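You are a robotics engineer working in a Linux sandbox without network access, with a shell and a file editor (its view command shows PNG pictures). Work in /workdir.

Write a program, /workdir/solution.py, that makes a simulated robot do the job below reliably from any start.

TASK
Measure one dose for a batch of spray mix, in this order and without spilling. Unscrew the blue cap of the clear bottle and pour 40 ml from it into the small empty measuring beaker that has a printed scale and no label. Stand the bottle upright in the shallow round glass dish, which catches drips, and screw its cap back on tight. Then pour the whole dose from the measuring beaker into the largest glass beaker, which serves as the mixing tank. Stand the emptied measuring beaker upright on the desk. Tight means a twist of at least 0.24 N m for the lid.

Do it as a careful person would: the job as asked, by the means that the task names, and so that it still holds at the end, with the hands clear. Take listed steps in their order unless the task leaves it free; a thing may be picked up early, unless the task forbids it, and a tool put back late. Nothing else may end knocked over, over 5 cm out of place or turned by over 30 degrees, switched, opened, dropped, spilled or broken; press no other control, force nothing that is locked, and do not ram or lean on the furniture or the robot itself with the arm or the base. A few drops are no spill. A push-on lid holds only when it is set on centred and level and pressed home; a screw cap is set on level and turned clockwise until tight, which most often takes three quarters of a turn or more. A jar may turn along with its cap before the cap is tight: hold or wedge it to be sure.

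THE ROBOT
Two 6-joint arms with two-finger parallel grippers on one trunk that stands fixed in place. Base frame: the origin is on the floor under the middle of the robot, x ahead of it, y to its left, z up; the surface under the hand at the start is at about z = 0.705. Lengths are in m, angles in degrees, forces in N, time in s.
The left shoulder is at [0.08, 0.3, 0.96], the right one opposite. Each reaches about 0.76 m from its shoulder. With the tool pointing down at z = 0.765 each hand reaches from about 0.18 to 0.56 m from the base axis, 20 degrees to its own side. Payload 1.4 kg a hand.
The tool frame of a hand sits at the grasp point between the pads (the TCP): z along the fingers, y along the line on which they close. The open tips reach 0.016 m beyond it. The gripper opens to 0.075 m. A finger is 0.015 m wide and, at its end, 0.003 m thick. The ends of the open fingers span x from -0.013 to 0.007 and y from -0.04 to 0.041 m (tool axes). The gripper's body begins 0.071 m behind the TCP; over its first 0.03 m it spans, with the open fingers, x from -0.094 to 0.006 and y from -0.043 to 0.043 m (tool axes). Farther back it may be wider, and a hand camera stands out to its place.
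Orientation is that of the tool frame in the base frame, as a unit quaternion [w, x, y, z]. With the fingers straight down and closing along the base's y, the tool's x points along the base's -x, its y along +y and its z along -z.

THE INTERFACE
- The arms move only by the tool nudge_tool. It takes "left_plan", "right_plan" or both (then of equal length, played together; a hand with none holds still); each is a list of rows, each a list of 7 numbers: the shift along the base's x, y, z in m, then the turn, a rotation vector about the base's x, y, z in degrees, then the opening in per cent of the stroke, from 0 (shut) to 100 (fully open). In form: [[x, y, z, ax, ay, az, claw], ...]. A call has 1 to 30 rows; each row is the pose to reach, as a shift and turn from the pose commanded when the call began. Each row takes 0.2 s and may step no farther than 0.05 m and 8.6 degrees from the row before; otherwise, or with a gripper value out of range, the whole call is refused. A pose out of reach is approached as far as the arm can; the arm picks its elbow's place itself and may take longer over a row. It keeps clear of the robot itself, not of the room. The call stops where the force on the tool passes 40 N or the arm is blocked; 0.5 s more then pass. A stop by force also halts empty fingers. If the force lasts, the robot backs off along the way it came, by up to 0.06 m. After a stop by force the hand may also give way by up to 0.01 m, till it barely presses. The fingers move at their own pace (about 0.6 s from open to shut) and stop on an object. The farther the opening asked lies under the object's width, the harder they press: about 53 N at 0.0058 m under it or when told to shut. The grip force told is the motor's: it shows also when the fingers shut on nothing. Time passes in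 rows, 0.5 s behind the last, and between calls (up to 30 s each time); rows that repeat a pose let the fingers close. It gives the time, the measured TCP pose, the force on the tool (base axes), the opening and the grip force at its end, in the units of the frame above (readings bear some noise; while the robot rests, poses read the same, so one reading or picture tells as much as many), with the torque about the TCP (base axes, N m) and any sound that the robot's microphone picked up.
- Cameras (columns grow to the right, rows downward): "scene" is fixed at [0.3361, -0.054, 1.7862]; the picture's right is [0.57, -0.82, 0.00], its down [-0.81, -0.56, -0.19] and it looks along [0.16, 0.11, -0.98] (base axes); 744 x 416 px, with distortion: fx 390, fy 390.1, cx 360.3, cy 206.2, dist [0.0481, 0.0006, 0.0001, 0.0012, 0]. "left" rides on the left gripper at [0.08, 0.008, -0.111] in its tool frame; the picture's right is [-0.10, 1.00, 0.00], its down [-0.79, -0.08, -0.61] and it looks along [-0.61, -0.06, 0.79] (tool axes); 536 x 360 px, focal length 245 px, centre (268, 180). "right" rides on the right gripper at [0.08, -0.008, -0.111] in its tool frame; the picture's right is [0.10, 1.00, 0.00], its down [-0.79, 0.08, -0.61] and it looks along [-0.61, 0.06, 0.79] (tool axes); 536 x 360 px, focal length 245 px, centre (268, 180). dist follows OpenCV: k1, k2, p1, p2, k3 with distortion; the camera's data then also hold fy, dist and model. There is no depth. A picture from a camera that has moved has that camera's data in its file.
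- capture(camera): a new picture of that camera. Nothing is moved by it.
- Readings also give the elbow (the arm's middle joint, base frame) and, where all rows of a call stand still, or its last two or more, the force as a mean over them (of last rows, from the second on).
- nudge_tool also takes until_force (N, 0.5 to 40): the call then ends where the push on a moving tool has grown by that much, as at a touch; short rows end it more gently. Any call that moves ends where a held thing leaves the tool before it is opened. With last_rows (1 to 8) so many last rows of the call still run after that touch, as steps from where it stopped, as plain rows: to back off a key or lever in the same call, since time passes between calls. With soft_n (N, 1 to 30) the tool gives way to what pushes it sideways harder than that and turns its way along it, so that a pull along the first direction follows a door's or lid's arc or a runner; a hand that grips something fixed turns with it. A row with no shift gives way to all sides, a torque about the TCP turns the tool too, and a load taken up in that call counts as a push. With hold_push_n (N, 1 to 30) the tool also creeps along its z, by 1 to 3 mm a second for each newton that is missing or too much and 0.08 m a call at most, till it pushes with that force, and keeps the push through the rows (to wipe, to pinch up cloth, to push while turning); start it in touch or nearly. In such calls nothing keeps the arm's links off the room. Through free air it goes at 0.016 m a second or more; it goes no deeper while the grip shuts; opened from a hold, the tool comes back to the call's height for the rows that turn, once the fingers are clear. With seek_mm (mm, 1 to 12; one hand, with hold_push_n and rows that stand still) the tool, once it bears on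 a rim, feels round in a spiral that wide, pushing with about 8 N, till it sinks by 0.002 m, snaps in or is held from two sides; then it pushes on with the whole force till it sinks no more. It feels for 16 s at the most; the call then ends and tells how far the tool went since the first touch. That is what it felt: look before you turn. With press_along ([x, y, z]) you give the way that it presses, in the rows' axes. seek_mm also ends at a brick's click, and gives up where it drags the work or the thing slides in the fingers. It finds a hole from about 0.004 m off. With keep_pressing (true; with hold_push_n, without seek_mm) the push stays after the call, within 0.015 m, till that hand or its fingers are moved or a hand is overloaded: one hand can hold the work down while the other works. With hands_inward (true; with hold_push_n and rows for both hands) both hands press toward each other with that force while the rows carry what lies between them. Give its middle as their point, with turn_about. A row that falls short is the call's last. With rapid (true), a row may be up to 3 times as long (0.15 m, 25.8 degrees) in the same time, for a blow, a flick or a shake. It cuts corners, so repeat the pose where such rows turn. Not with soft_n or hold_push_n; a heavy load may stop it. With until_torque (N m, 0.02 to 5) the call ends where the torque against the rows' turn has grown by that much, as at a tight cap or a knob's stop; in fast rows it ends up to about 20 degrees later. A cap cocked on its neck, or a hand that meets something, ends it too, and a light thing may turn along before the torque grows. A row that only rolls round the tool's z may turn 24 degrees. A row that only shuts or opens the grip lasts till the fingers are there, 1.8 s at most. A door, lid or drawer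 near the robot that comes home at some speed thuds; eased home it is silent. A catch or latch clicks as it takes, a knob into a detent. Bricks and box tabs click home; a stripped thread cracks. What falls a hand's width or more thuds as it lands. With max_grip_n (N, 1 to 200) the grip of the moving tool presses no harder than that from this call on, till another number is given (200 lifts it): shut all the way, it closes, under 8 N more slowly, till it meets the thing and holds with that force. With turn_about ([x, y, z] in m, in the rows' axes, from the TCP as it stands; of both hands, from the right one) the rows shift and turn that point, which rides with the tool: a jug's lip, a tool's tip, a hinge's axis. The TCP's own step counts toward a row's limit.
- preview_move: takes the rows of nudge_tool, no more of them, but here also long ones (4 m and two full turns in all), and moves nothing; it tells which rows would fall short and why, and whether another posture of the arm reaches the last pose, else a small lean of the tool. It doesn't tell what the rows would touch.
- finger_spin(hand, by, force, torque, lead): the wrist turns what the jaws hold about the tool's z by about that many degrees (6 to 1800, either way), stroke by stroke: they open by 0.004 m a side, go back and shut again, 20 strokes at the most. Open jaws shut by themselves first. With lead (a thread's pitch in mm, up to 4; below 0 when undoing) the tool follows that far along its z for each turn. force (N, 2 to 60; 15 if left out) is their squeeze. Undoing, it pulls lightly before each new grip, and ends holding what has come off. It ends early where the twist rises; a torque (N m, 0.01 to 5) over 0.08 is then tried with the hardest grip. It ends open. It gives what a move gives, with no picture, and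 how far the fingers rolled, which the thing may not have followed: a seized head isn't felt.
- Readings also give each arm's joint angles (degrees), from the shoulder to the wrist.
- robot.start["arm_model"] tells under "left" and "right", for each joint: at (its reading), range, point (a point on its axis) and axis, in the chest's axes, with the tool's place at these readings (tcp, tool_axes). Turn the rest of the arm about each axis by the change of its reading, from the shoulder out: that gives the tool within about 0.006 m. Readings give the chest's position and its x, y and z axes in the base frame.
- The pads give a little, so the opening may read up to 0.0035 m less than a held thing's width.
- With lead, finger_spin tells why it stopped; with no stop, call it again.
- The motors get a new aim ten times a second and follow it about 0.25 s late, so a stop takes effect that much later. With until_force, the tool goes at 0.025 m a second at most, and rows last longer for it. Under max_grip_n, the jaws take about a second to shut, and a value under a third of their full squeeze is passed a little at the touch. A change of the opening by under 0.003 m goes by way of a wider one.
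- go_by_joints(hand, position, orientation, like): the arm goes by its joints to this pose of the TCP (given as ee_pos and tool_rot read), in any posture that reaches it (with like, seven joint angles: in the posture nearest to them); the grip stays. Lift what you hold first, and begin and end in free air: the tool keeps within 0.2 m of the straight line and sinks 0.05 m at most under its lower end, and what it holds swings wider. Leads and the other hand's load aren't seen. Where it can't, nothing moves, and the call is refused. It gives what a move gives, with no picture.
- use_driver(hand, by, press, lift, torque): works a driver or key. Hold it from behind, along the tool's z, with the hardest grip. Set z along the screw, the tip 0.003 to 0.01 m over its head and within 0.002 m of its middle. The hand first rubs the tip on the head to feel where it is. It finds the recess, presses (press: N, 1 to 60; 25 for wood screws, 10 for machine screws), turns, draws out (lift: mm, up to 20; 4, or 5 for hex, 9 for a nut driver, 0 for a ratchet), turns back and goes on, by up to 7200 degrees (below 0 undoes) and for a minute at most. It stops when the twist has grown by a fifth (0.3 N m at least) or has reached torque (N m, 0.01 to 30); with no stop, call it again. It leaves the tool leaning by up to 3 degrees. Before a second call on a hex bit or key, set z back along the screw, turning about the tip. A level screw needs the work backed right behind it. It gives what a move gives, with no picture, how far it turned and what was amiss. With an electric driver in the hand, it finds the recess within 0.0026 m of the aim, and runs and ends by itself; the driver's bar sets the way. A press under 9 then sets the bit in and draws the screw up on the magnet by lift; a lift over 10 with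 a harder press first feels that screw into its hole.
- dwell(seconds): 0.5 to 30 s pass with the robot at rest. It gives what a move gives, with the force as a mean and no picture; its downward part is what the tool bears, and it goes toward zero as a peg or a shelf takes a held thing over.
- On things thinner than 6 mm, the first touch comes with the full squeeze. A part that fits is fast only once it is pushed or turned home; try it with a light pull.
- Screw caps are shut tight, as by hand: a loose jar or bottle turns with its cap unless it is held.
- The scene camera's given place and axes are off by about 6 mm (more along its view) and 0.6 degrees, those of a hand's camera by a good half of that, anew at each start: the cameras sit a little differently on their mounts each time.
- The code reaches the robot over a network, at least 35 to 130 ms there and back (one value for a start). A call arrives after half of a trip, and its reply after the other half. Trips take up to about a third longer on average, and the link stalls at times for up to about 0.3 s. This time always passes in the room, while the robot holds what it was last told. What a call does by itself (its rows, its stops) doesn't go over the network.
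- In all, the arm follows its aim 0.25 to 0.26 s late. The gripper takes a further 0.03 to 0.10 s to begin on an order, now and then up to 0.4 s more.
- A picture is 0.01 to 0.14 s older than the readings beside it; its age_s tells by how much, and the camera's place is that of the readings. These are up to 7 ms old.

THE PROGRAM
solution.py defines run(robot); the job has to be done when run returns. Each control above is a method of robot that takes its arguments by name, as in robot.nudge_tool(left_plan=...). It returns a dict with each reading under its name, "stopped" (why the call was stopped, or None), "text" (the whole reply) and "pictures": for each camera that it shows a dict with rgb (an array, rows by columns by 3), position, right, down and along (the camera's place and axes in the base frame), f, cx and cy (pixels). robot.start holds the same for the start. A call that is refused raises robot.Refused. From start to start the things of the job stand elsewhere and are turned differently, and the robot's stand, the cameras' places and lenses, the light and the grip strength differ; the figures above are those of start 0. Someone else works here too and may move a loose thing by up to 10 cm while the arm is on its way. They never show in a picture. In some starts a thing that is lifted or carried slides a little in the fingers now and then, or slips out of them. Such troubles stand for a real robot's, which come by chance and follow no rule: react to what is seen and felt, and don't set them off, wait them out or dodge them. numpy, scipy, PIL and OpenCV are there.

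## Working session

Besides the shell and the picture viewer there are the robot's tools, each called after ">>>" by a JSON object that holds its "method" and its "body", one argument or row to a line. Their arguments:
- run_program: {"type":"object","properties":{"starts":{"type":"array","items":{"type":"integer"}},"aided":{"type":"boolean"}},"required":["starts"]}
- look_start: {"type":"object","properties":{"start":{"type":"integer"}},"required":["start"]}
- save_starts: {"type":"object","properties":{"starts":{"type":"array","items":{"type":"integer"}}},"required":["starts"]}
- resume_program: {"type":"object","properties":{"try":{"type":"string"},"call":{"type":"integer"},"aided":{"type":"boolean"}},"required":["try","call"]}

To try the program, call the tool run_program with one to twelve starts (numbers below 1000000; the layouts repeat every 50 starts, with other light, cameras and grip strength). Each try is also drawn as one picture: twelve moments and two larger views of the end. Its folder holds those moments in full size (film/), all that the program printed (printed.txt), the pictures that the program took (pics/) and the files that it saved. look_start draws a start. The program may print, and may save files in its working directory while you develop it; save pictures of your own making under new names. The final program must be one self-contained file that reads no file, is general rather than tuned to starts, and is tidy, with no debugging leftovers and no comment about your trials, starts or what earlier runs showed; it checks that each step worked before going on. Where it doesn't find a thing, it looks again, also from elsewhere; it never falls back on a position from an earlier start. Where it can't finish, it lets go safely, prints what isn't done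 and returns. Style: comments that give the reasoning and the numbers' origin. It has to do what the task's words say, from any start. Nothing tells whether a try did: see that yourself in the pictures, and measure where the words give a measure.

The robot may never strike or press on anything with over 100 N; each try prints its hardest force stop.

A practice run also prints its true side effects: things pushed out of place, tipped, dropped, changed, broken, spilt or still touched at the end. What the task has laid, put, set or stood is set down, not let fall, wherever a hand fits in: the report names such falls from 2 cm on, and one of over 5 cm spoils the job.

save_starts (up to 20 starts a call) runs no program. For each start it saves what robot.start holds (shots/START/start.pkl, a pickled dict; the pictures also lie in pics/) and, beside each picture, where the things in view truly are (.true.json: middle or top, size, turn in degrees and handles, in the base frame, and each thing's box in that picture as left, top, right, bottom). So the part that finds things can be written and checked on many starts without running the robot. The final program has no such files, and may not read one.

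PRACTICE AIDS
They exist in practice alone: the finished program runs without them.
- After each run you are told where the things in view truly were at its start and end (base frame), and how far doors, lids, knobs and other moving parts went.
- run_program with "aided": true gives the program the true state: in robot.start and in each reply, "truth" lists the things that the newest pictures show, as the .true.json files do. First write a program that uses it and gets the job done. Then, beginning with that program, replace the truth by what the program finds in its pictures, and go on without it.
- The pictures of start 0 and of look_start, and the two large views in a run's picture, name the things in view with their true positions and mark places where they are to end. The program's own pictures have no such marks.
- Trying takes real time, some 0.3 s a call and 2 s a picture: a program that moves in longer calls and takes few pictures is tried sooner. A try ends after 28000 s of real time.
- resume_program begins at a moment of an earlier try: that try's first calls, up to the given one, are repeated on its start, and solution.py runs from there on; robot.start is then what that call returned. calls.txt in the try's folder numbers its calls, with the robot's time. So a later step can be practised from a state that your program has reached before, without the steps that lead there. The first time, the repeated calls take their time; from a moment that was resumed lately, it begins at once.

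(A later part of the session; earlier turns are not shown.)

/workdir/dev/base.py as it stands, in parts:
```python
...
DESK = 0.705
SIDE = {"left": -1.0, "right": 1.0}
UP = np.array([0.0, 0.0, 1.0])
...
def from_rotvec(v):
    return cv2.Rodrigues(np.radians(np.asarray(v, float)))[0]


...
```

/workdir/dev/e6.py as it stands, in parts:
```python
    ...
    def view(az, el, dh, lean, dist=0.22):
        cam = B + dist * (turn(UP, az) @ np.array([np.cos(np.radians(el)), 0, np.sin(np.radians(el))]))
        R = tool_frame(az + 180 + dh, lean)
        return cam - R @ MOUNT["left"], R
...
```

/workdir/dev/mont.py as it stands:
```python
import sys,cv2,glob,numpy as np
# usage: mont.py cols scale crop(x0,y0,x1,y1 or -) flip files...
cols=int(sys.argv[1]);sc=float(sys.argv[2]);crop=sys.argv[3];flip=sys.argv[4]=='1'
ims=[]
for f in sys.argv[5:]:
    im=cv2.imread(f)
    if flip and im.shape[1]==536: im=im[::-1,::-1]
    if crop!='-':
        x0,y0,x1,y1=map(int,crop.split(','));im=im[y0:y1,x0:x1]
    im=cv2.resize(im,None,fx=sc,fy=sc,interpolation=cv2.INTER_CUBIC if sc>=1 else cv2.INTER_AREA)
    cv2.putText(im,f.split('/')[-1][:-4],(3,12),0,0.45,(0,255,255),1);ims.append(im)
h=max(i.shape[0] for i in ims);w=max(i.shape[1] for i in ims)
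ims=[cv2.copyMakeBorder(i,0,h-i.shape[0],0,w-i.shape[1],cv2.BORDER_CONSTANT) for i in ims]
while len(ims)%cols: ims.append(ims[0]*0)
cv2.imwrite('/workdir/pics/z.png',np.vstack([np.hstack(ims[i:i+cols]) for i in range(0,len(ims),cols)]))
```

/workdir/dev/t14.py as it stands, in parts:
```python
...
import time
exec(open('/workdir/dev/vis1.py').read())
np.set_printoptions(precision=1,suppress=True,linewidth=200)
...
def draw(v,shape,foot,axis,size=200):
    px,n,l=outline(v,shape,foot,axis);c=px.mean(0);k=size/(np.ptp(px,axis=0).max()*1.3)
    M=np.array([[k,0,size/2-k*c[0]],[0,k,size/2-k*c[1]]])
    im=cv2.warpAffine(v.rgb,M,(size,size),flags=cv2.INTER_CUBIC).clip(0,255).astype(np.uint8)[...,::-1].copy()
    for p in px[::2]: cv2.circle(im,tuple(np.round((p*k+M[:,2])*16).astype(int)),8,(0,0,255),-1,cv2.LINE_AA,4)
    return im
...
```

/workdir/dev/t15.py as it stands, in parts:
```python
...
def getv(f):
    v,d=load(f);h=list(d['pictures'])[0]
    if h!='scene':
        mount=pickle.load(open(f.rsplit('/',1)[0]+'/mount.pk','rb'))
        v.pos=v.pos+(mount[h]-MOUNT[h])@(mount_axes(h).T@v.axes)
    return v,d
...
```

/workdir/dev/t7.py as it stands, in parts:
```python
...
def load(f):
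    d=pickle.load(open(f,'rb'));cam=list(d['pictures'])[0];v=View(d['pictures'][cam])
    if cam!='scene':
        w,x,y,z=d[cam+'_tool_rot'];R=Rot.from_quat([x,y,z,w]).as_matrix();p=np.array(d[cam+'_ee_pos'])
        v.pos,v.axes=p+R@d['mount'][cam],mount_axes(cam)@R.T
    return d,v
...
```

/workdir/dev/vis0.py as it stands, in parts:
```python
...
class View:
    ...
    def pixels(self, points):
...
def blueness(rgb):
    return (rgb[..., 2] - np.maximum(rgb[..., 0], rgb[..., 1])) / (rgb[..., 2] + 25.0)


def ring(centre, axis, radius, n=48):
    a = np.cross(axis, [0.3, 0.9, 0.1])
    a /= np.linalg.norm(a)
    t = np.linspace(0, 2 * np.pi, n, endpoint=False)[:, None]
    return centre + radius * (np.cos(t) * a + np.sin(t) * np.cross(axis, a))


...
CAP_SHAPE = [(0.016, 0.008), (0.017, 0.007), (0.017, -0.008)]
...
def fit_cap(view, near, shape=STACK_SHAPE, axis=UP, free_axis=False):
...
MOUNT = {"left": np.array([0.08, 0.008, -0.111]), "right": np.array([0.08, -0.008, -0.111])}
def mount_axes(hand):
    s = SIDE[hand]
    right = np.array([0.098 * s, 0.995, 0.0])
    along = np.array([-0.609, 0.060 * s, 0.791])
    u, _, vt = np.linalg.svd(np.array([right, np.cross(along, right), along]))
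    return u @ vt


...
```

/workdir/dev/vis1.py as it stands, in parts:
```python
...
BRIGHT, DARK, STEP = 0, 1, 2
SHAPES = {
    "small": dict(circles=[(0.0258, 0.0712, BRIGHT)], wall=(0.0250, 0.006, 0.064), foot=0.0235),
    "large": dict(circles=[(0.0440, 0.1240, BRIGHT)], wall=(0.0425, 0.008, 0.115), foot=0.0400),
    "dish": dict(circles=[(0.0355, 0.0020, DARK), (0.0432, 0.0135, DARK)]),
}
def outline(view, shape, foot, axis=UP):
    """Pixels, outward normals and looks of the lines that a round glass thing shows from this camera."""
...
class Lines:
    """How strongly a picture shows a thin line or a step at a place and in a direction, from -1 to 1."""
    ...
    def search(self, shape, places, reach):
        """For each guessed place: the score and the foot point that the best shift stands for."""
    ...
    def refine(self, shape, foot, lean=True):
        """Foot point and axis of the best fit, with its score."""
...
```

View /workdir/pics/z.png

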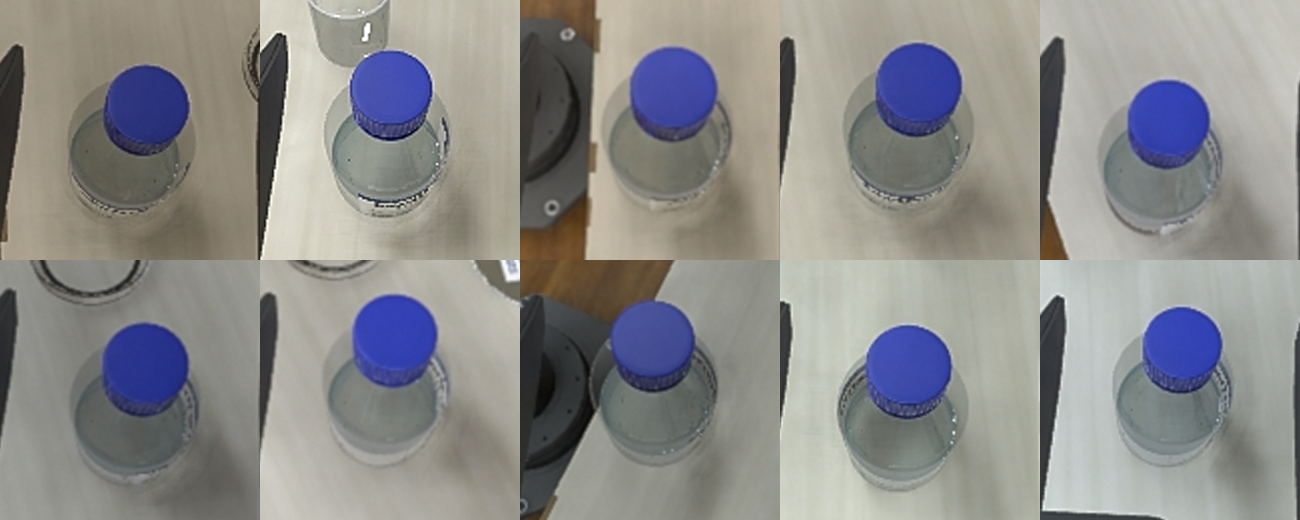

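```bash
cd /workdir/dev; cat > vis2.py <<'E'

# Outlines of the two open finger tips in the right hand's picture (pixels from the middle of each tip).
TIP_OUTLINES = ([(-27.3, 26), (-15.7, 14), (-6.3, 3), (-3.8, 0), (-1.8, -3.3), (2.2, -3.3), (3.9, 0), (4.7, 12), (3.4, 26)],
                [(-7.7, 26), (-7.4, 14), (-4.7, 3), (-3.8, 0), (-2.0, -3.3), (1.9, -3.3), (3.9, 0), (9.6, 8), (22.8, 26)])
TIP_PIXELS = np.array([(200.0, 147.0), (334.0, 157.0)])


def camera_mount(hand, pictures):
    """Where the camera sits on the tool, from where it sees its own open finger tips."""
    slopes = []
    for rgb in pictures:
        grey = np.log(np.asarray(rgb, np.float32).max(2) + 12)
        grey = cv2.GaussianBlur(grey[:, ::-1] if hand == "left" else grey, (0, 0), 0.8)
        slopes.append(np.gradient(grey))
    tips = []
    for corners, guess in zip(TIP_OUTLINES, TIP_PIXELS):
        points, normals = [], []
        for a, b in zip(np.array(corners[:-1], float), np.array(corners[1:], float)):
            length = np.linalg.norm(b - a)
            for t in np.arange(0.5, np.ceil(length)) / np.ceil(length):
                points.append(a + t * (b - a))
                normals.append(np.array([b[1] - a[1], a[0] - b[0]]) / length)
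        points, normals = np.array(points), np.array(normals)
        for reach, step in ((24, 1.0), (1, 0.1)):
            grid = guess + np.mgrid[-reach:reach + step / 2:step, -reach:reach + step / 2:step].reshape(2, -1).T
            at = (grid[:, None] + points).transpose(2, 0, 1)[::-1]
            rise = [map_coordinates(gx, at, order=1) * normals[:, 0] + map_coordinates(gy, at, order=1) * normals[:, 1]
                    for gy, gx in slopes]
            guess = grid[np.tanh(np.array(rise) / 0.25).sum((0, 2)).argmax()]
        tips.append(guess)
    tips = np.array(tips)
    if hand == "left":
        tips = np.c_[535 - tips[::-1, 0], tips[::-1, 1]]
    rays = np.c_[(tips + 0.5 - [268, 180]) / 244.7, [1, 1]] @ mount_axes(hand)
    rays /= np.hypot(rays[:, 0], rays[:, 2])[:, None]
    seen = rays * 0.078 / (rays[1, 1] - rays[0, 1])
    return np.array([0.0052, 0, 0.0118]) - seen.mean(0), np.linalg.norm((seen[1] - seen[0])[[0, 2]])


SHAPES["large"] = dict(circles=[(0.0465, 0.1240, BRIGHT)], wall=(0.0450, 0.008, 0.115), foot=0.0442)
SHAPES["small"] = dict(circles=[(0.0265, 0.0712, BRIGHT)], wall=(0.0254, 0.006, 0.064), foot=0.0235)
SHAPES["bottle"] = dict(circles=[(0.0330, 0.072, STEP), (0.0312, 0.039, STEP)])


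def bottle_axis(lines, top, height, shape):
    def score(v):
        axis = from_rotvec([v[0], v[1], 0]) @ UP
        return lines.score(*outline(lines.view, shape, top - height * axis, axis)).mean() - 0.0003 * (v[0] ** 2 + v[1] ** 2)
    v = np.zeros(2)
    for reach, step in ((8, 0.8), (0.6, 0.2)):
        v = max(v + np.mgrid[-reach:reach + step / 2:step, -reach:reach + step / 2:step].reshape(2, -1).T, key=score)
    return from_rotvec([v[0], v[1], 0]) @ UP, score(v)
E
sed -i "s#^exec(open('/workdir/dev/vis1.py').read())#exec(open('/workdir/dev/vis1.py').read()+open('/workdir/dev/vis2.py').read())#" t14.py
cat > t17.py <<'E'
from t15 import *
np.set_printoptions(precision=1,suppress=True,linewidth=200)
ims=[]
for dd in sorted(glob.glob('../runs/009_start*')):
    st=pickle.load(open(dd+'/start.pkl','rb'));mount={};txt=''
    for h in SIDE:
        P=[st['pictures'][h]['rgb']]+[pickle.load(open(f,'rb'))['pictures'][h]['rgb'] for f in sorted(glob.glob(dd+f'/p*_{h}_*.pkl'))]
        c=[camera_mount(h,[p]) for p in P];m,b=camera_mount(h,P[:2]);mount[h]=m
        txt+=' %s %s bad %.1f dev %s'%(h[0],(m-MOUNT[h])*1000,b*1000,np.array([np.linalg.norm(a-m)*1000 for a,_ in c]))
    print(dd[-2:],txt)
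    pickle.dump(mount,open(dd+'/mount.pk','wb'))
    v,d=getv(glob.glob(dd+'/p*_cap.pkl')[0]);T=np.array(d['T']['lid']['centre']);tcp=np.array(d['right_ee_pos'])
    c,res,n=fit_cap(v,T);L=Lines(v);ax,sc=bottle_axis(L,c,0.128,SHAPES['bottle'])
    E=from_rotvec(np.degrees(np.cross(ax,UP)))
    c2=fit_cap(v,T,axis=ax)[0]
    v2,d2=getv(glob.glob(dd+'/p*_dish.pkl')[0]);D=np.r_[d2['T']['petri dish']['centre'][:2],DESK];L2=Lines(v2)
    f,ax2,s2=L2.refine(SHAPES['dish'],L2.search(SHAPES['dish'],[D],25)[0][1]);t2=np.array(d2['right_ee_pos']);E2=from_rotvec(np.degrees(np.cross(ax2,UP)))
    print('    cap err',(c-T)*1000,res,'axis',np.degrees(ax[:2]),'%.2f'%sc,'corrected',(tcp+E@(c2-tcp)-T)*1000,'| dish axis',np.degrees(ax2[:2]),(f-D)*1000,(t2+E2@(f-t2)-D)*1000)
    ims.append(draw(v,SHAPES['bottle'],c-0.128*ax,ax,200))
cv2.imwrite('../pics/z.png',np.vstack([np.hstack(ims[:5]),np.hstack(ims[5:])]))
E
python3 t17.py
```

```text
52  l [-0.   2.9 -0.2] bad 0.6 dev [0.1 0.  0.9 0.3] r [ 5.1 -0.5 -2.3] bad 0.1 dev [0.  0.  0.3 0. ]
    cap err [ 2.  -2.8  2. ] 0.17 axis [ 2.2 -2.4] 0.42 corrected [ 4.4 -4.9  1. ] | dish axis [ 0.7 -2.2] [0.5 0.  2.6] [ 2.6 -7.  -1.3]
55  l [-0.6 -1.5 -0.9] bad 0.1 dev [0.1 0.1 0.1 0.2] r [-2.1  0.8 -1.1] bad 0.3 dev [0.1 0.1 0.1 0.1]
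    cap err [-3.1  3.1 -4.4] 0.22 axis [-1.4 -0. ] 0.38 corrected [-4.7  3.2 -4.3] | dish axis [2.5 1.4] [ -6.1  -6.1 -10.3] [ 1.9 -1.6 -5.4]
58  l [-0.8  3.5  0. ] bad 1.0 dev [0.3 0.1 0.3 0.7] r [-1.7  2.2 -1.9] bad 0.5 dev [ 0.2  0.2 39.5  0.1]
    cap err [5.9 1.4 2.5] 0.17 axis [-2.4 -2. ] 0.45 corrected [ 3.4 -1.2  2.5] | dish axis [ 1.4 -0.5] [11.3 -7.1 12.1] [15.3 -8.6 13.3]
59  l [-1.6 -2.2  4.3] bad 0.4 dev [ 0.1  0.  12.3  0.2] r [-1.3 -0.   3.1] bad 0.3 dev [0.1 0.1 0.1 0.2]
    cap err [ 0.2  4.8 -0.8] 0.18 axis [ 0. -1.] 0.38 corrected [ 0.1  3.5 -0.9] | dish axis [ 0.2 -0.6] [-0.9  4.9 -1. ] [-0.1  3.  -2.1]
62  l [-2.4  2.1  0.6] bad 0.3 dev [0.  0.2 0.1 0.3] r [ 4.3 -1.  -2.9] bad 0.6 dev [0.4 0.1 0.3 0.3]
    cap err [-7.3 -4.8 -5.9] 0.19 axis [ 0.  -0.2] 0.46 corrected [-7.3 -5.1 -5.8] | dish axis [3.8 1.9] [-2.6 -0.9 -7.7] [ 9.8  5.3 -1.9]
64  l [ 2.6  0.4 -0.1] bad 0.6 dev [0.  0.  6.3 0.4] r [-2.4  1.   0.2] bad 0.6 dev [0.1 0.  0.  0. ]
    cap err [ 0.6 -4.5 -0.7] 0.16 axis [-0.4 -1. ] 0.47 corrected [ 0.  -5.7 -0.7] | dish axis [2.2 0.9] [ 1.5 -1.3  0.7] [8.6 1.6 3.7]
65  l [3.5 0.7 0.8] bad 0.1 dev [0.1 0.  0.1 0.2] r [-4.3  1.5  6. ] bad 0.5 dev [0.1 0.1 0.1 0.1]
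    cap err [ 2.5  8.7 -3.2] 0.18 axis [ 0.6 -0.4] 0.46 corrected [ 3.2  8.2 -3.3] | dish axis [3.4 2.1] [-3.5  8.8 -2.7] [ 7.3 15.4  4.4]
67  l [-1.7 -1.3  5.4] bad 0.1 dev [0.  0.1 0.1 0. ] r [-0.3  3.1 -1.9] bad 0.6 dev [ 0.1  0.1 34.3  0.1]
    cap err [-4.4  4.9  1.3] 0.19 axis [-4.2 -1.8] 0.34 corrected [-8.9  2.9  1.8] | dish axis [-2.  -1.7] [ 6.2 -2.7  4.5] [ 0.1 -8.1  0.6]
68  l [ 3.2 -0.5 -2.2] bad 0.3 dev [ 0.1  0.1 18.9  0.3] r [-1.1  2.8  4.6] bad 0.6 dev [0.1 0.1 0.1 0.3]
    cap err [-4.6 -3.7 -3.6] 0.21 axis [0.  0.8] 0.47 corrected [-4.6 -2.7 -3.7] | dish axis [-0.2  0.2] [ -7.4 -14.9  -8. ] [ -8.1 -14.3  -8. ]
69  l [-3.4  0.5  0.3] bad 0.1 dev [0.1 0.1 0.  0.9] r [ 1.9  1.1 -8.7] bad 1.0 dev [0.  0.1 0.  0.1]
    cap err [ 1.9  7.1 -5.1] 0.16 axis [ 0.4 -0.8] 0.45 corrected [ 2.3  6.  -5.1] | dish axis [2.2 0.2] [-0.5 10.2 -3.5] [ 6.2 10.8 -0.4]
```

View /workdir/pics/z.png

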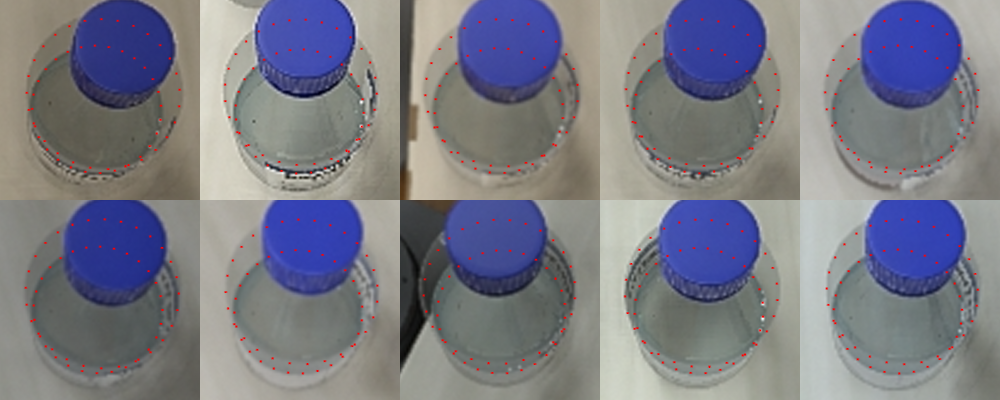

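```bash
cd /workdir/runs/008_start7
python3 /workdir/dev/mont.py 3 0.8 - 0 p068*.png p071*.png p075*.png p096*.png p097*.png p099*.png
```

```text
(no output)
```

View /workdir/pics/z.png

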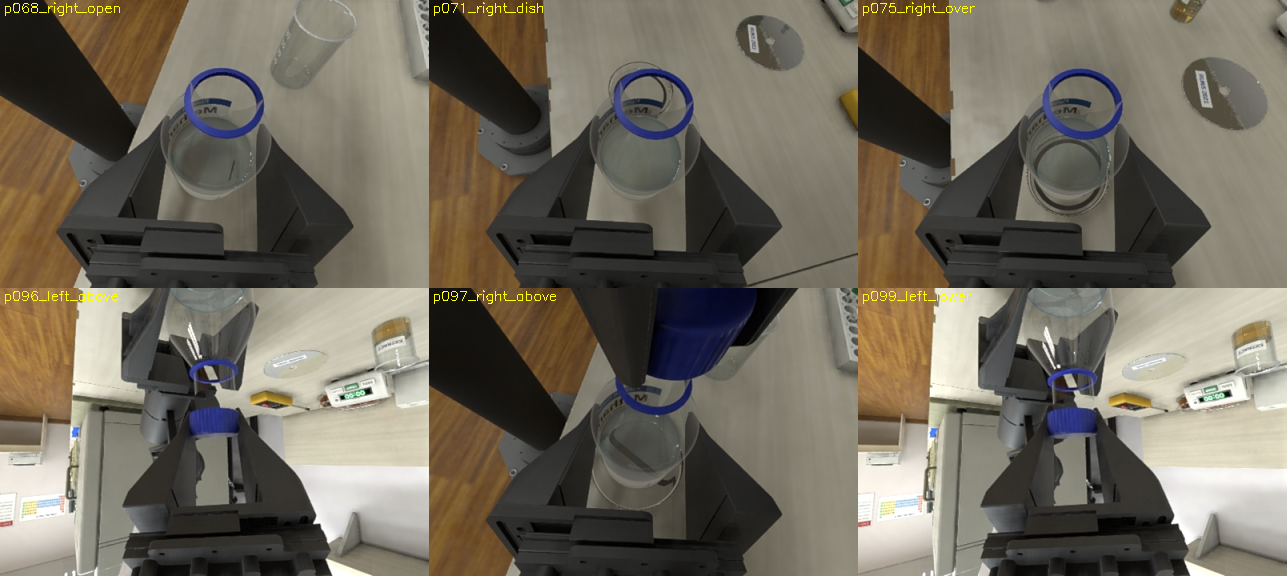

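```bash
cd /workdir/dev; cat > vis3.py <<'E'

RING_R = 0.0152


def fit_ring(view, guess, axis=UP, reach=0.02):
    """Middle of the thin blue ring round the bottle's neck, and the share of it that was seen."""
    blue = np.clip(view.rgb[..., 2] - 0.5 * (view.rgb[..., 0] + view.rgb[..., 1]), 0, None) * (blueness(view.rgb) > 0.08)
    sample = lambda im, px: map_coordinates(im, [px[..., 1], px[..., 0]], order=1)
    scale = view.f / np.linalg.norm(guess - view.pos)
    width = max(3.5, 0.0032 * scale)
    px = view.pixels(ring(guess, axis, RING_R))
    # A thin line, unlike the cap, is bluer than its surroundings.
    line = np.tanh((cv2.GaussianBlur(blue, (0, 0), 0.3 * width) - cv2.GaussianBlur(blue, (0, 0), width)) / 8)
    n = int(reach * scale)
    shifts = np.mgrid[-n:n + 1, -n:n + 1].reshape(2, -1).T
    shift = shifts[sample(line, shifts[:, None] + px).sum(1).argmax()]
    centre = view.pos + view.rays(view.pixels(guess) + shift)[0] * view.f / scale
    steps = np.linspace(-width, width, 21)
    for _ in range(5):
        px = view.pixels(ring(centre, axis, RING_R))
        along = np.roll(px, -1, 0) - np.roll(px, 1, 0)
        normal = np.c_[along[:, 1], -along[:, 0]] / np.linalg.norm(along, axis=1, keepdims=True)
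        profile = sample(blue, px[:, None] + steps[:, None] * normal[:, None])
        peak = profile.max(1)
        seen = (peak > 14) & (np.maximum(profile[:, 0], profile[:, -1]) < 0.7 * peak)
        if seen.sum() < 12:
            return None
        weight = np.clip(profile - 0.2 * peak[:, None], 0, None)[seen]
        target = px[seen] + normal[seen] * (weight @ steps / weight.sum(1))[:, None]
        miss = lambda c: np.r_[((view.pixels(ring(c, axis, RING_R))[seen] - target) * normal[seen]).sum(1), (c - centre) / 0.01]
        fit = least_squares(miss, centre, loss="cauchy", f_scale=0.4 * width / 3.5, x_scale=0.001)
        centre = fit.x
    return centre, float(np.mean(np.abs(fit.fun[:-3]) < 0.25 * width) * seen.mean())
E
sed -i "s#open('/workdir/dev/vis2.py').read())#open('/workdir/dev/vis2.py').read()+open('/workdir/dev/vis3.py').read())#" t14.py
cat > t18.py <<'E'
from t14 import *
np.set_printoptions(precision=1,suppress=True,linewidth=200)
def tp(d,h):
    w,x,y,z=d[h+'_tool_rot'];return np.array(d[h+'_ee_pos']),Rot.from_quat([x,y,z,w]).as_matrix()
R8='../runs/008_start7/'
for f in sorted(glob.glob(R8+'p0[6-9]*right*.pkl'))[:11]:
    v,d=load(f);b=np.array(d['T']['working methanol bottle']['centre']);g=b+[0,0,0.05];p,R=tp(d,'right')
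    r=fit_ring(v,g);D=np.r_[d['T']['petri dish']['centre'][:2],DESK];L=Lines(v)
    s=L.search(SHAPES['dish'],[D],25)[0];ft,_,sc=L.refine(SHAPES['dish'],s[1],False)
    print(f[-22:],'ring err',(r[0]-g)*1000,'%.2f'%r[1],'in tool',(r[0]-p)@R*1000,'| dish %.2f %.2f'%(s[0],sc),(ft-D)*1000)
for f in [R8+'p056_left_tw.pkl',R8+'p066_left_lifted.pkl']+sorted(glob.glob(R8+'p09*left*.pkl')+glob.glob(R8+'p10[0-5]*left*.pkl')):
    v,d=load(f);b=np.array(d['T']['working methanol bottle']['centre']);g=b+[0,0,0.05];c=np.array(d['T']['lid']['centre']);p,R=tp(d,'left')
    r=fit_ring(v,g);cf=fit_cap(v,c,CAP_SHAPE)
    print(f[-22:],'ring err',(r[0]-g)*1000,'%.2f'%r[1],'cap err',(cf[0]-c)*1000,cf[1:],'in tool',(cf[0]-p)@R*1000,'cap-ring',(cf[0]-r[0])*1000,'true',(c-g)*1000)
v,d=load(R8+'p068_right_open.pkl');p,R=tp(d,'right');rt=(fit_ring(v,np.array([.381,-.156,.822]))[0]-p)@R;at=UP@R
for f in sorted(glob.glob('../runs/007_start7/p0[789]*left*.pkl'))[:7]:
    v,d=load(f);p,R=tp(d,'right');g=p+R@rt;r=fit_ring(v,g,R@at)
    L=Lines(v);T=np.array([.45,-.02,DESK]);ft,ax,sc=L.refine(SHAPES['small'],L.search(SHAPES['small'],[T],25)[0][1])
    print(f[-22:],None if r is None else ((r[0]-g)*1000,round(r[1],2)),'beaker',(ft-T)*1000,np.degrees(ax[:2]),'%.2f'%sc)
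E
python3 t18.py
```

```text
t7/p068_right_open.pkl ring err [-1.2 -0.5  0.8] 1.00 in tool [ 41.7   0.  -30.5] | dish 0.00 0.00 [-14.9   3.9  -5.2]
t7/p071_right_dish.pkl ring err [-2.5 -0.7  1.7] 1.00 in tool [ 41.2   0.3 -30.3] | dish 0.27 0.29 [-1.6 -3.2 -0.2]
t7/p075_right_over.pkl ring err [-1.4 -2.7  2.3] 1.00 in tool [ 41.5   0.3 -30.9] | dish 0.17 0.27 [ 0.2 -1.4  6.3]
t7/p079_right_down.pkl ring err [-4.3 -3.4  1.5] 1.00 in tool [ 41.9   0.2 -31.7] | dish 0.08 0.04 [ 5.1 10.7  5.3]
t7/p081_right_free.pkl ring err [-2.4 -1.7  0.7] 1.00 in tool [ 42.9   0.4 -25.8] | dish 0.11 0.11 [-1.1 -2.3 -2. ]
/p083_right_regrip.pkl ring err [-2.4 -1.9  0.9] 1.00 in tool [ 42.9   0.2 -25.8] | dish 0.08 0.08 [9.  9.4 5.5]
t7/p085_right_drag.pkl ring err [-2.9 -1.   0.2] 1.00 in tool [ 43.4   0.4 -25.5] | dish 0.07 0.08 [ 7.3 14.1  6.3]
t7/p087_right_drag.pkl ring err [-3.   0.2  0.6] 1.00 in tool [ 43.2   0.4 -25. ] | dish 0.11 0.12 [5.6 6.  3.9]
t7/p089_right_drag.pkl ring err [-1.7  0.5 -0.2] 1.00 in tool [ 43.1   0.4 -24.8] | dish 0.08 0.08 [ 9.7 14.6  6.9]
rt7/p092_right_atW.pkl ring err [-2.   3.9 -0.3] 0.98 in tool [ 42.6   0.4 -23.8] | dish 0.08 0.08 [-1.   1.5  0.2]
7/p097_right_above.pkl ring err [-1.6  1.5  3.2] 0.50 in tool [ 44.7   0.2 -26.9] | dish 0.08 0.10 [-1.6  0.4 -0. ]Traceback (most recent call last):
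  File "/workdir/dev/t18.py", line 14, in <module>
    print(f[-22:],'ring err',(r[0]-g)*1000,'%.2f'%r[1],'cap err',(cf[0]-c)*1000,cf[1:],'in tool',(cf[0]-p)@R*1000,'cap-ring',(cf[0]-r[0])*1000,'true',(c-g)*1000)
                              ~^^^
TypeError: 'NoneType' object is not subscriptable
```

```bash
cd /workdir; ls; ls dev; ls runs | head -50
```

```text
dev
pics
runs
shots
solution.py
start0
tab.py
base.py
coll.py
e1.py
e2.py
e3.py
e4.py
e5.py
e6.py
e7.py
e8.py
kin.py
mont.py
rec.py
t1.py
t10.py
t11.py
t12.py
t13.py
t14.py
t15.py
t16.py
t17.py
t18.py
t2.py
t3.py
t4.py
t5.py
t6.py
t7.py
t8.py
t9.py
vis0.py
vis1.py
vis2.py
vis3.py
xlib.py
002_start1
003_start7
004_start7
005_start7
006_start7
007_start7
008_start7
009_start52
009_start55
009_start58
009_start59
009_start62
009_start64
009_start65
009_start67
009_start68
009_start69
```

```bash
cd /workdir/dev; cat base.py vis0.py
```

```text
import numpy as np
import cv2
from scipy.spatial.transform import Rotation as Rot

DESK = 0.705
SIDE = {"left": -1.0, "right": 1.0}
UP = np.array([0.0, 0.0, 1.0])
LOW = np.array([-148.0, -88.0, 2.0, -88.0, 2.0, -118.0])
HIGH = np.array([173.0, 118.0, 175.0, 88.0, 178.0, 118.0])
R0 = np.array([[0.0, 0.0, 1.0], [0.0, 1.0, 0.0], [-1.0, 0.0, 0.0]])
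FORE = np.hypot(0.245, 0.06)
FORE_BEND = np.degrees(np.arctan2(0.06, 0.245))


def turn(axis, deg):
    axis = np.asarray(axis, float)
    return cv2.Rodrigues(axis / np.linalg.norm(axis) * np.radians(deg))[0]


def rotvec(R):
    return np.degrees(Rot.from_matrix(R).as_rotvec())


def from_rotvec(v):
    return cv2.Rodrigues(np.radians(np.asarray(v, float)))[0]


def tool_frame(heading, lean, camera_up=False):
    """heading: where the fingers point seen from above; lean: from straight down."""
    R = turn(UP, heading) @ turn([0, 1, 0], 90 - lean) @ R0
    return R @ np.diag([-1.0, -1.0, 1.0]) if camera_up else R


def ik(hand, p, R):
    s = SIDE[hand]
    w = p - 0.044 * R[:, 0] - 0.1663 * R[:, 2] - np.array([0.06, -0.3 * s, 0.96])
    yaw = np.degrees(np.arctan2(w[1], w[0]))
    M = turn(UP, -yaw) @ R @ R0.T
    b = np.degrees(np.arcsin(np.clip(M[1, 0], -1, 1)))
    a = np.degrees(np.arctan2(-M[2, 0], M[0, 0]))
    c = np.degrees(np.arctan2(-M[1, 2], M[1, 1]))
    phi = (a + 90 + 45) % 360 - 45
    u = np.hypot(w[0], w[1]) - 0.02 - 0.074 * np.sin(np.radians(phi))
    v = w[2] - 0.074 * np.cos(np.radians(phi))
    d = np.hypot(u, v)
    k = (d * d - 0.264 ** 2 - FORE ** 2) / (2 * 0.264 * FORE)
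    if abs(k) > 1:
        return None
    e = np.arccos(k)
    q2 = np.degrees(np.arctan2(u, v) - np.arctan2(FORE * np.sin(e), 0.264 + FORE * np.cos(e)))
    q4 = np.degrees(e) + FORE_BEND
    return np.array([s * yaw, q2, q4, phi - q2 - q4, 90 - s * b, s * c])


def fk(hand, q):
    s = SIDE[hand]
    A = turn(UP, s * q[0])
    ray = lambda deg: A @ np.array([np.sin(np.radians(deg)), 0, np.cos(np.radians(deg))])
    sh = np.array([0.06, -0.3 * s, 0.96]) + 0.02 * A[:, 0]
    el = sh + 0.264 * ray(q[1])
    w5 = el + FORE * ray(q[1] + q[2] - FORE_BEND)
    phi = q[1] + q[2] + q[3]
    w6 = w5 + 0.074 * ray(phi)
    R = A @ turn([0, 1, 0], phi - 90) @ turn(UP, -s * (q[4] - 90)) @ turn([1, 0, 0], s * q[5]) @ R0
    return w6 + 0.044 * R[:, 0] + 0.1663 * R[:, 2], R, (sh, el, w5, w6)


def margin(q):
    return -99.0 if q is None else float(min((q - LOW).min(), (HIGH - q).min()))

from scipy.optimize import least_squares
from scipy.ndimage import map_coordinates

CAP_R, CAP_H = 0.017, 0.016


class View:
    def __init__(self, pic):
        self.rgb = np.asarray(pic["rgb"]).astype(np.float32)
        self.pos = np.array(pic["position"], float)
        u, _, vt = np.linalg.svd(np.array([pic["right"], pic["down"], pic["along"]], float))
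        self.axes = u @ vt
        self.K = np.array([[pic["f"], 0, pic["cx"]], [0, pic.get("fy", pic["f"]), pic["cy"]], [0, 0, 1.0]])
        self.dist = np.array(pic.get("dist", np.zeros(5)), float)
        self.f = float(pic["f"])

    def pixels(self, points):
        c = (np.asarray(points, float) - self.pos) @ self.axes.T
        z = np.maximum(c[..., 2], 1e-3)
        x, y = c[..., 0] / z, c[..., 1] / z
        k1, k2, p1, p2, k3 = self.dist
        r2 = np.minimum(x * x + y * y, 4.0)
        g = 1 + r2 * (k1 + r2 * (k2 + r2 * k3))
        xd = x * g + 2 * p1 * x * y + p2 * (r2 + 2 * x * x)
        yd = y * g + p1 * (r2 + 2 * y * y) + 2 * p2 * x * y
        return np.stack([xd * self.K[0, 0] + self.K[0, 2] - 0.5, yd * self.K[1, 1] + self.K[1, 2] - 0.5], -1)

    def rays(self, uv):
        uv = np.asarray(uv, float).reshape(-1, 1, 2) + 0.5
        n = cv2.undistortPoints(uv, self.K, self.dist).reshape(-1, 2)
        d = np.c_[n, np.ones(len(n))] @ self.axes
        return d / np.linalg.norm(d, axis=1, keepdims=True)

    def on_level(self, uv, z):
        d = self.rays(uv)
        return self.pos + d * ((z - self.pos[2]) / d[:, 2:3])


def blueness(rgb):
    return (rgb[..., 2] - np.maximum(rgb[..., 0], rgb[..., 1])) / (rgb[..., 2] + 25.0)


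def ring(centre, axis, radius, n=48):
    a = np.cross(axis, [0.3, 0.9, 0.1])
    a /= np.linalg.norm(a)
    t = np.linspace(0, 2 * np.pi, n, endpoint=False)[:, None]
    return centre + radius * (np.cos(t) * a + np.sin(t) * np.cross(axis, a))


def hull_gap(outline, points):
    h = cv2.convexHull(outline.astype(np.float32), returnPoints=False)[:, 0]
    a = outline[h]
    e = np.roll(a, -1, 0) - a
    n = np.c_[e[:, 1], -e[:, 0]] / (np.linalg.norm(e, axis=1, keepdims=True) + 1e-9)
    if ((a.mean(0) - a) * n).sum() > 0:
        n = -n
    return (points @ n.T - (a * n).sum(1)).max(1)


CAP_SHAPE = [(0.016, 0.008), (0.017, 0.007), (0.017, -0.008)]
STACK_SHAPE = CAP_SHAPE + [(0.0165, -0.0125)]


def cap_edge(view, near, reach):
    b = blueness(view.rgb)
    mask = (b > 0.25).astype(np.uint8)
    n, lab, st, cen = cv2.connectedComponentsWithStats(cv2.morphologyEx(mask, cv2.MORPH_OPEN, np.ones((5, 5), np.uint8)))
    if n < 2:
        return None
    k = 1 + np.argmax(st[1:, 4] / (1 + (np.linalg.norm(cen[1:] - near, axis=1) / reach) ** 4))
    size = np.sqrt(st[k, 4] / np.pi)
    close = cv2.distanceTransform((lab != k).astype(np.uint8), cv2.DIST_L2, 3) < 0.45 * size
    blob = cv2.morphologyEx(mask * close, cv2.MORPH_OPEN, np.ones((2, 2), np.uint8)) * 0 + mask * close
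    cs = [c[:, 0] for c in cv2.findContours(blob.astype(np.uint8), cv2.RETR_EXTERNAL, cv2.CHAIN_APPROX_NONE)[0] if len(c) > 20]
    c = np.vstack(cs).astype(float)
    c = c[hull_gap(c, c) > -1.2]
    hull = c[cv2.convexHull(c.astype(np.float32), returnPoints=False)[:, 0]]
    nrm = np.c_[hull_gap(hull, c + [3, 0]) - hull_gap(hull, c - [3, 0]), hull_gap(hull, c + [0, 3]) - hull_gap(hull, c - [0, 3])]
    nrm /= np.linalg.norm(nrm, axis=1, keepdims=True) + 1e-9
    s = np.linspace(-2.0, 3.5, 23)
    g = c[:, None] + s[None, :, None] * nrm[:, None]
    chroma = map_coordinates(view.rgb[..., 2] - 0.5 * (view.rgb[..., 0] + view.rgb[..., 1]), [g[..., 1], g[..., 0]], order=1, mode="nearest")
    inner, outer = chroma[:, :5].max(1), chroma[:, -3:].mean(1)
    frac = np.clip((chroma - outer[:, None]) / np.maximum(inner - outer, 1)[:, None], 0, 1)
    frac = np.maximum.accumulate(frac[:, ::-1], 1)
    off = -2.0 + 0.25 * (frac.sum(1) - 0.5)
    h, w = b.shape
    ok = (inner - outer > 15) & (c[:, 0] > 3) & (c[:, 0] < w - 4) & (c[:, 1] > 3) & (c[:, 1] < h - 4)
    return (c + off[:, None] * nrm)[ok], cen[k], st[k, 4]


def fit_cap(view, near, shape=STACK_SHAPE, axis=UP, free_axis=False):
    e = cap_edge(view, view.pixels(near), view.f * 0.04 / np.linalg.norm(near - view.pos))
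    if e is None or len(e[0]) < 20:
        return None
    pts, cen, area = e
    p0 = view.pos + view.rays(cen)[0] * view.f * 0.017 / np.sqrt(area / np.pi)

    def res(v):
        ax = from_rotvec([v[3], v[4], 0]) @ axis if free_axis else axis
        o = np.vstack([ring(v[:3] + z * ax, ax, r) for r, z in shape])
        return hull_gap(view.pixels(o), pts)
    v0 = np.r_[p0, 0.01, 0.01] if free_axis else p0
    for scale in (3.0, 0.7):
        s = least_squares(res, v0, loss="cauchy", f_scale=scale, x_scale=[0.001] * 3 + [1, 1] * free_axis)
        v0 = s.x
    return s.x, round(float(np.median(np.abs(s.fun))), 2), len(pts)


MOUNT = {"left": np.array([0.08, 0.008, -0.111]), "right": np.array([0.08, -0.008, -0.111])}


def mount_axes(hand):
    s = SIDE[hand]
    right = np.array([0.098 * s, 0.995, 0.0])
    along = np.array([-0.609, 0.060 * s, 0.791])
    u, _, vt = np.linalg.svd(np.array([right, np.cross(along, right), along]))
    return u @ vt


def finger_tips(grey, guess):
    """Middle of the outermost 40 square pixels of each finger."""
    tips = []
    for u, v in np.round(guess).astype(int):
        x0, y0 = u - 28, v - 24
        w = cv2.resize(grey[y0:y0 + 56, x0:x0 + 56], None, fx=6, fy=6, interpolation=cv2.INTER_CUBIC)
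        dark, light = np.percentile(w, 4), np.percentile(w, 70)
        n, lab, st, _ = cv2.connectedComponentsWithStats((w < (dark + light) / 2).astype(np.uint8))
        ids = [k for k in range(1, n) if st[k, 1] + st[k, 3] == len(w)]
        if not ids:
            return None
        yy, xx = np.nonzero(lab == max(ids, key=lambda k: st[k, 4]))
        k = 40 * 36
        tips.append([x0 + (xx[:k].mean() + 0.5) / 6 - 0.5, y0 + (yy[:k].mean() + 0.5) / 6 - 0.5])
    return np.array(tips)
```

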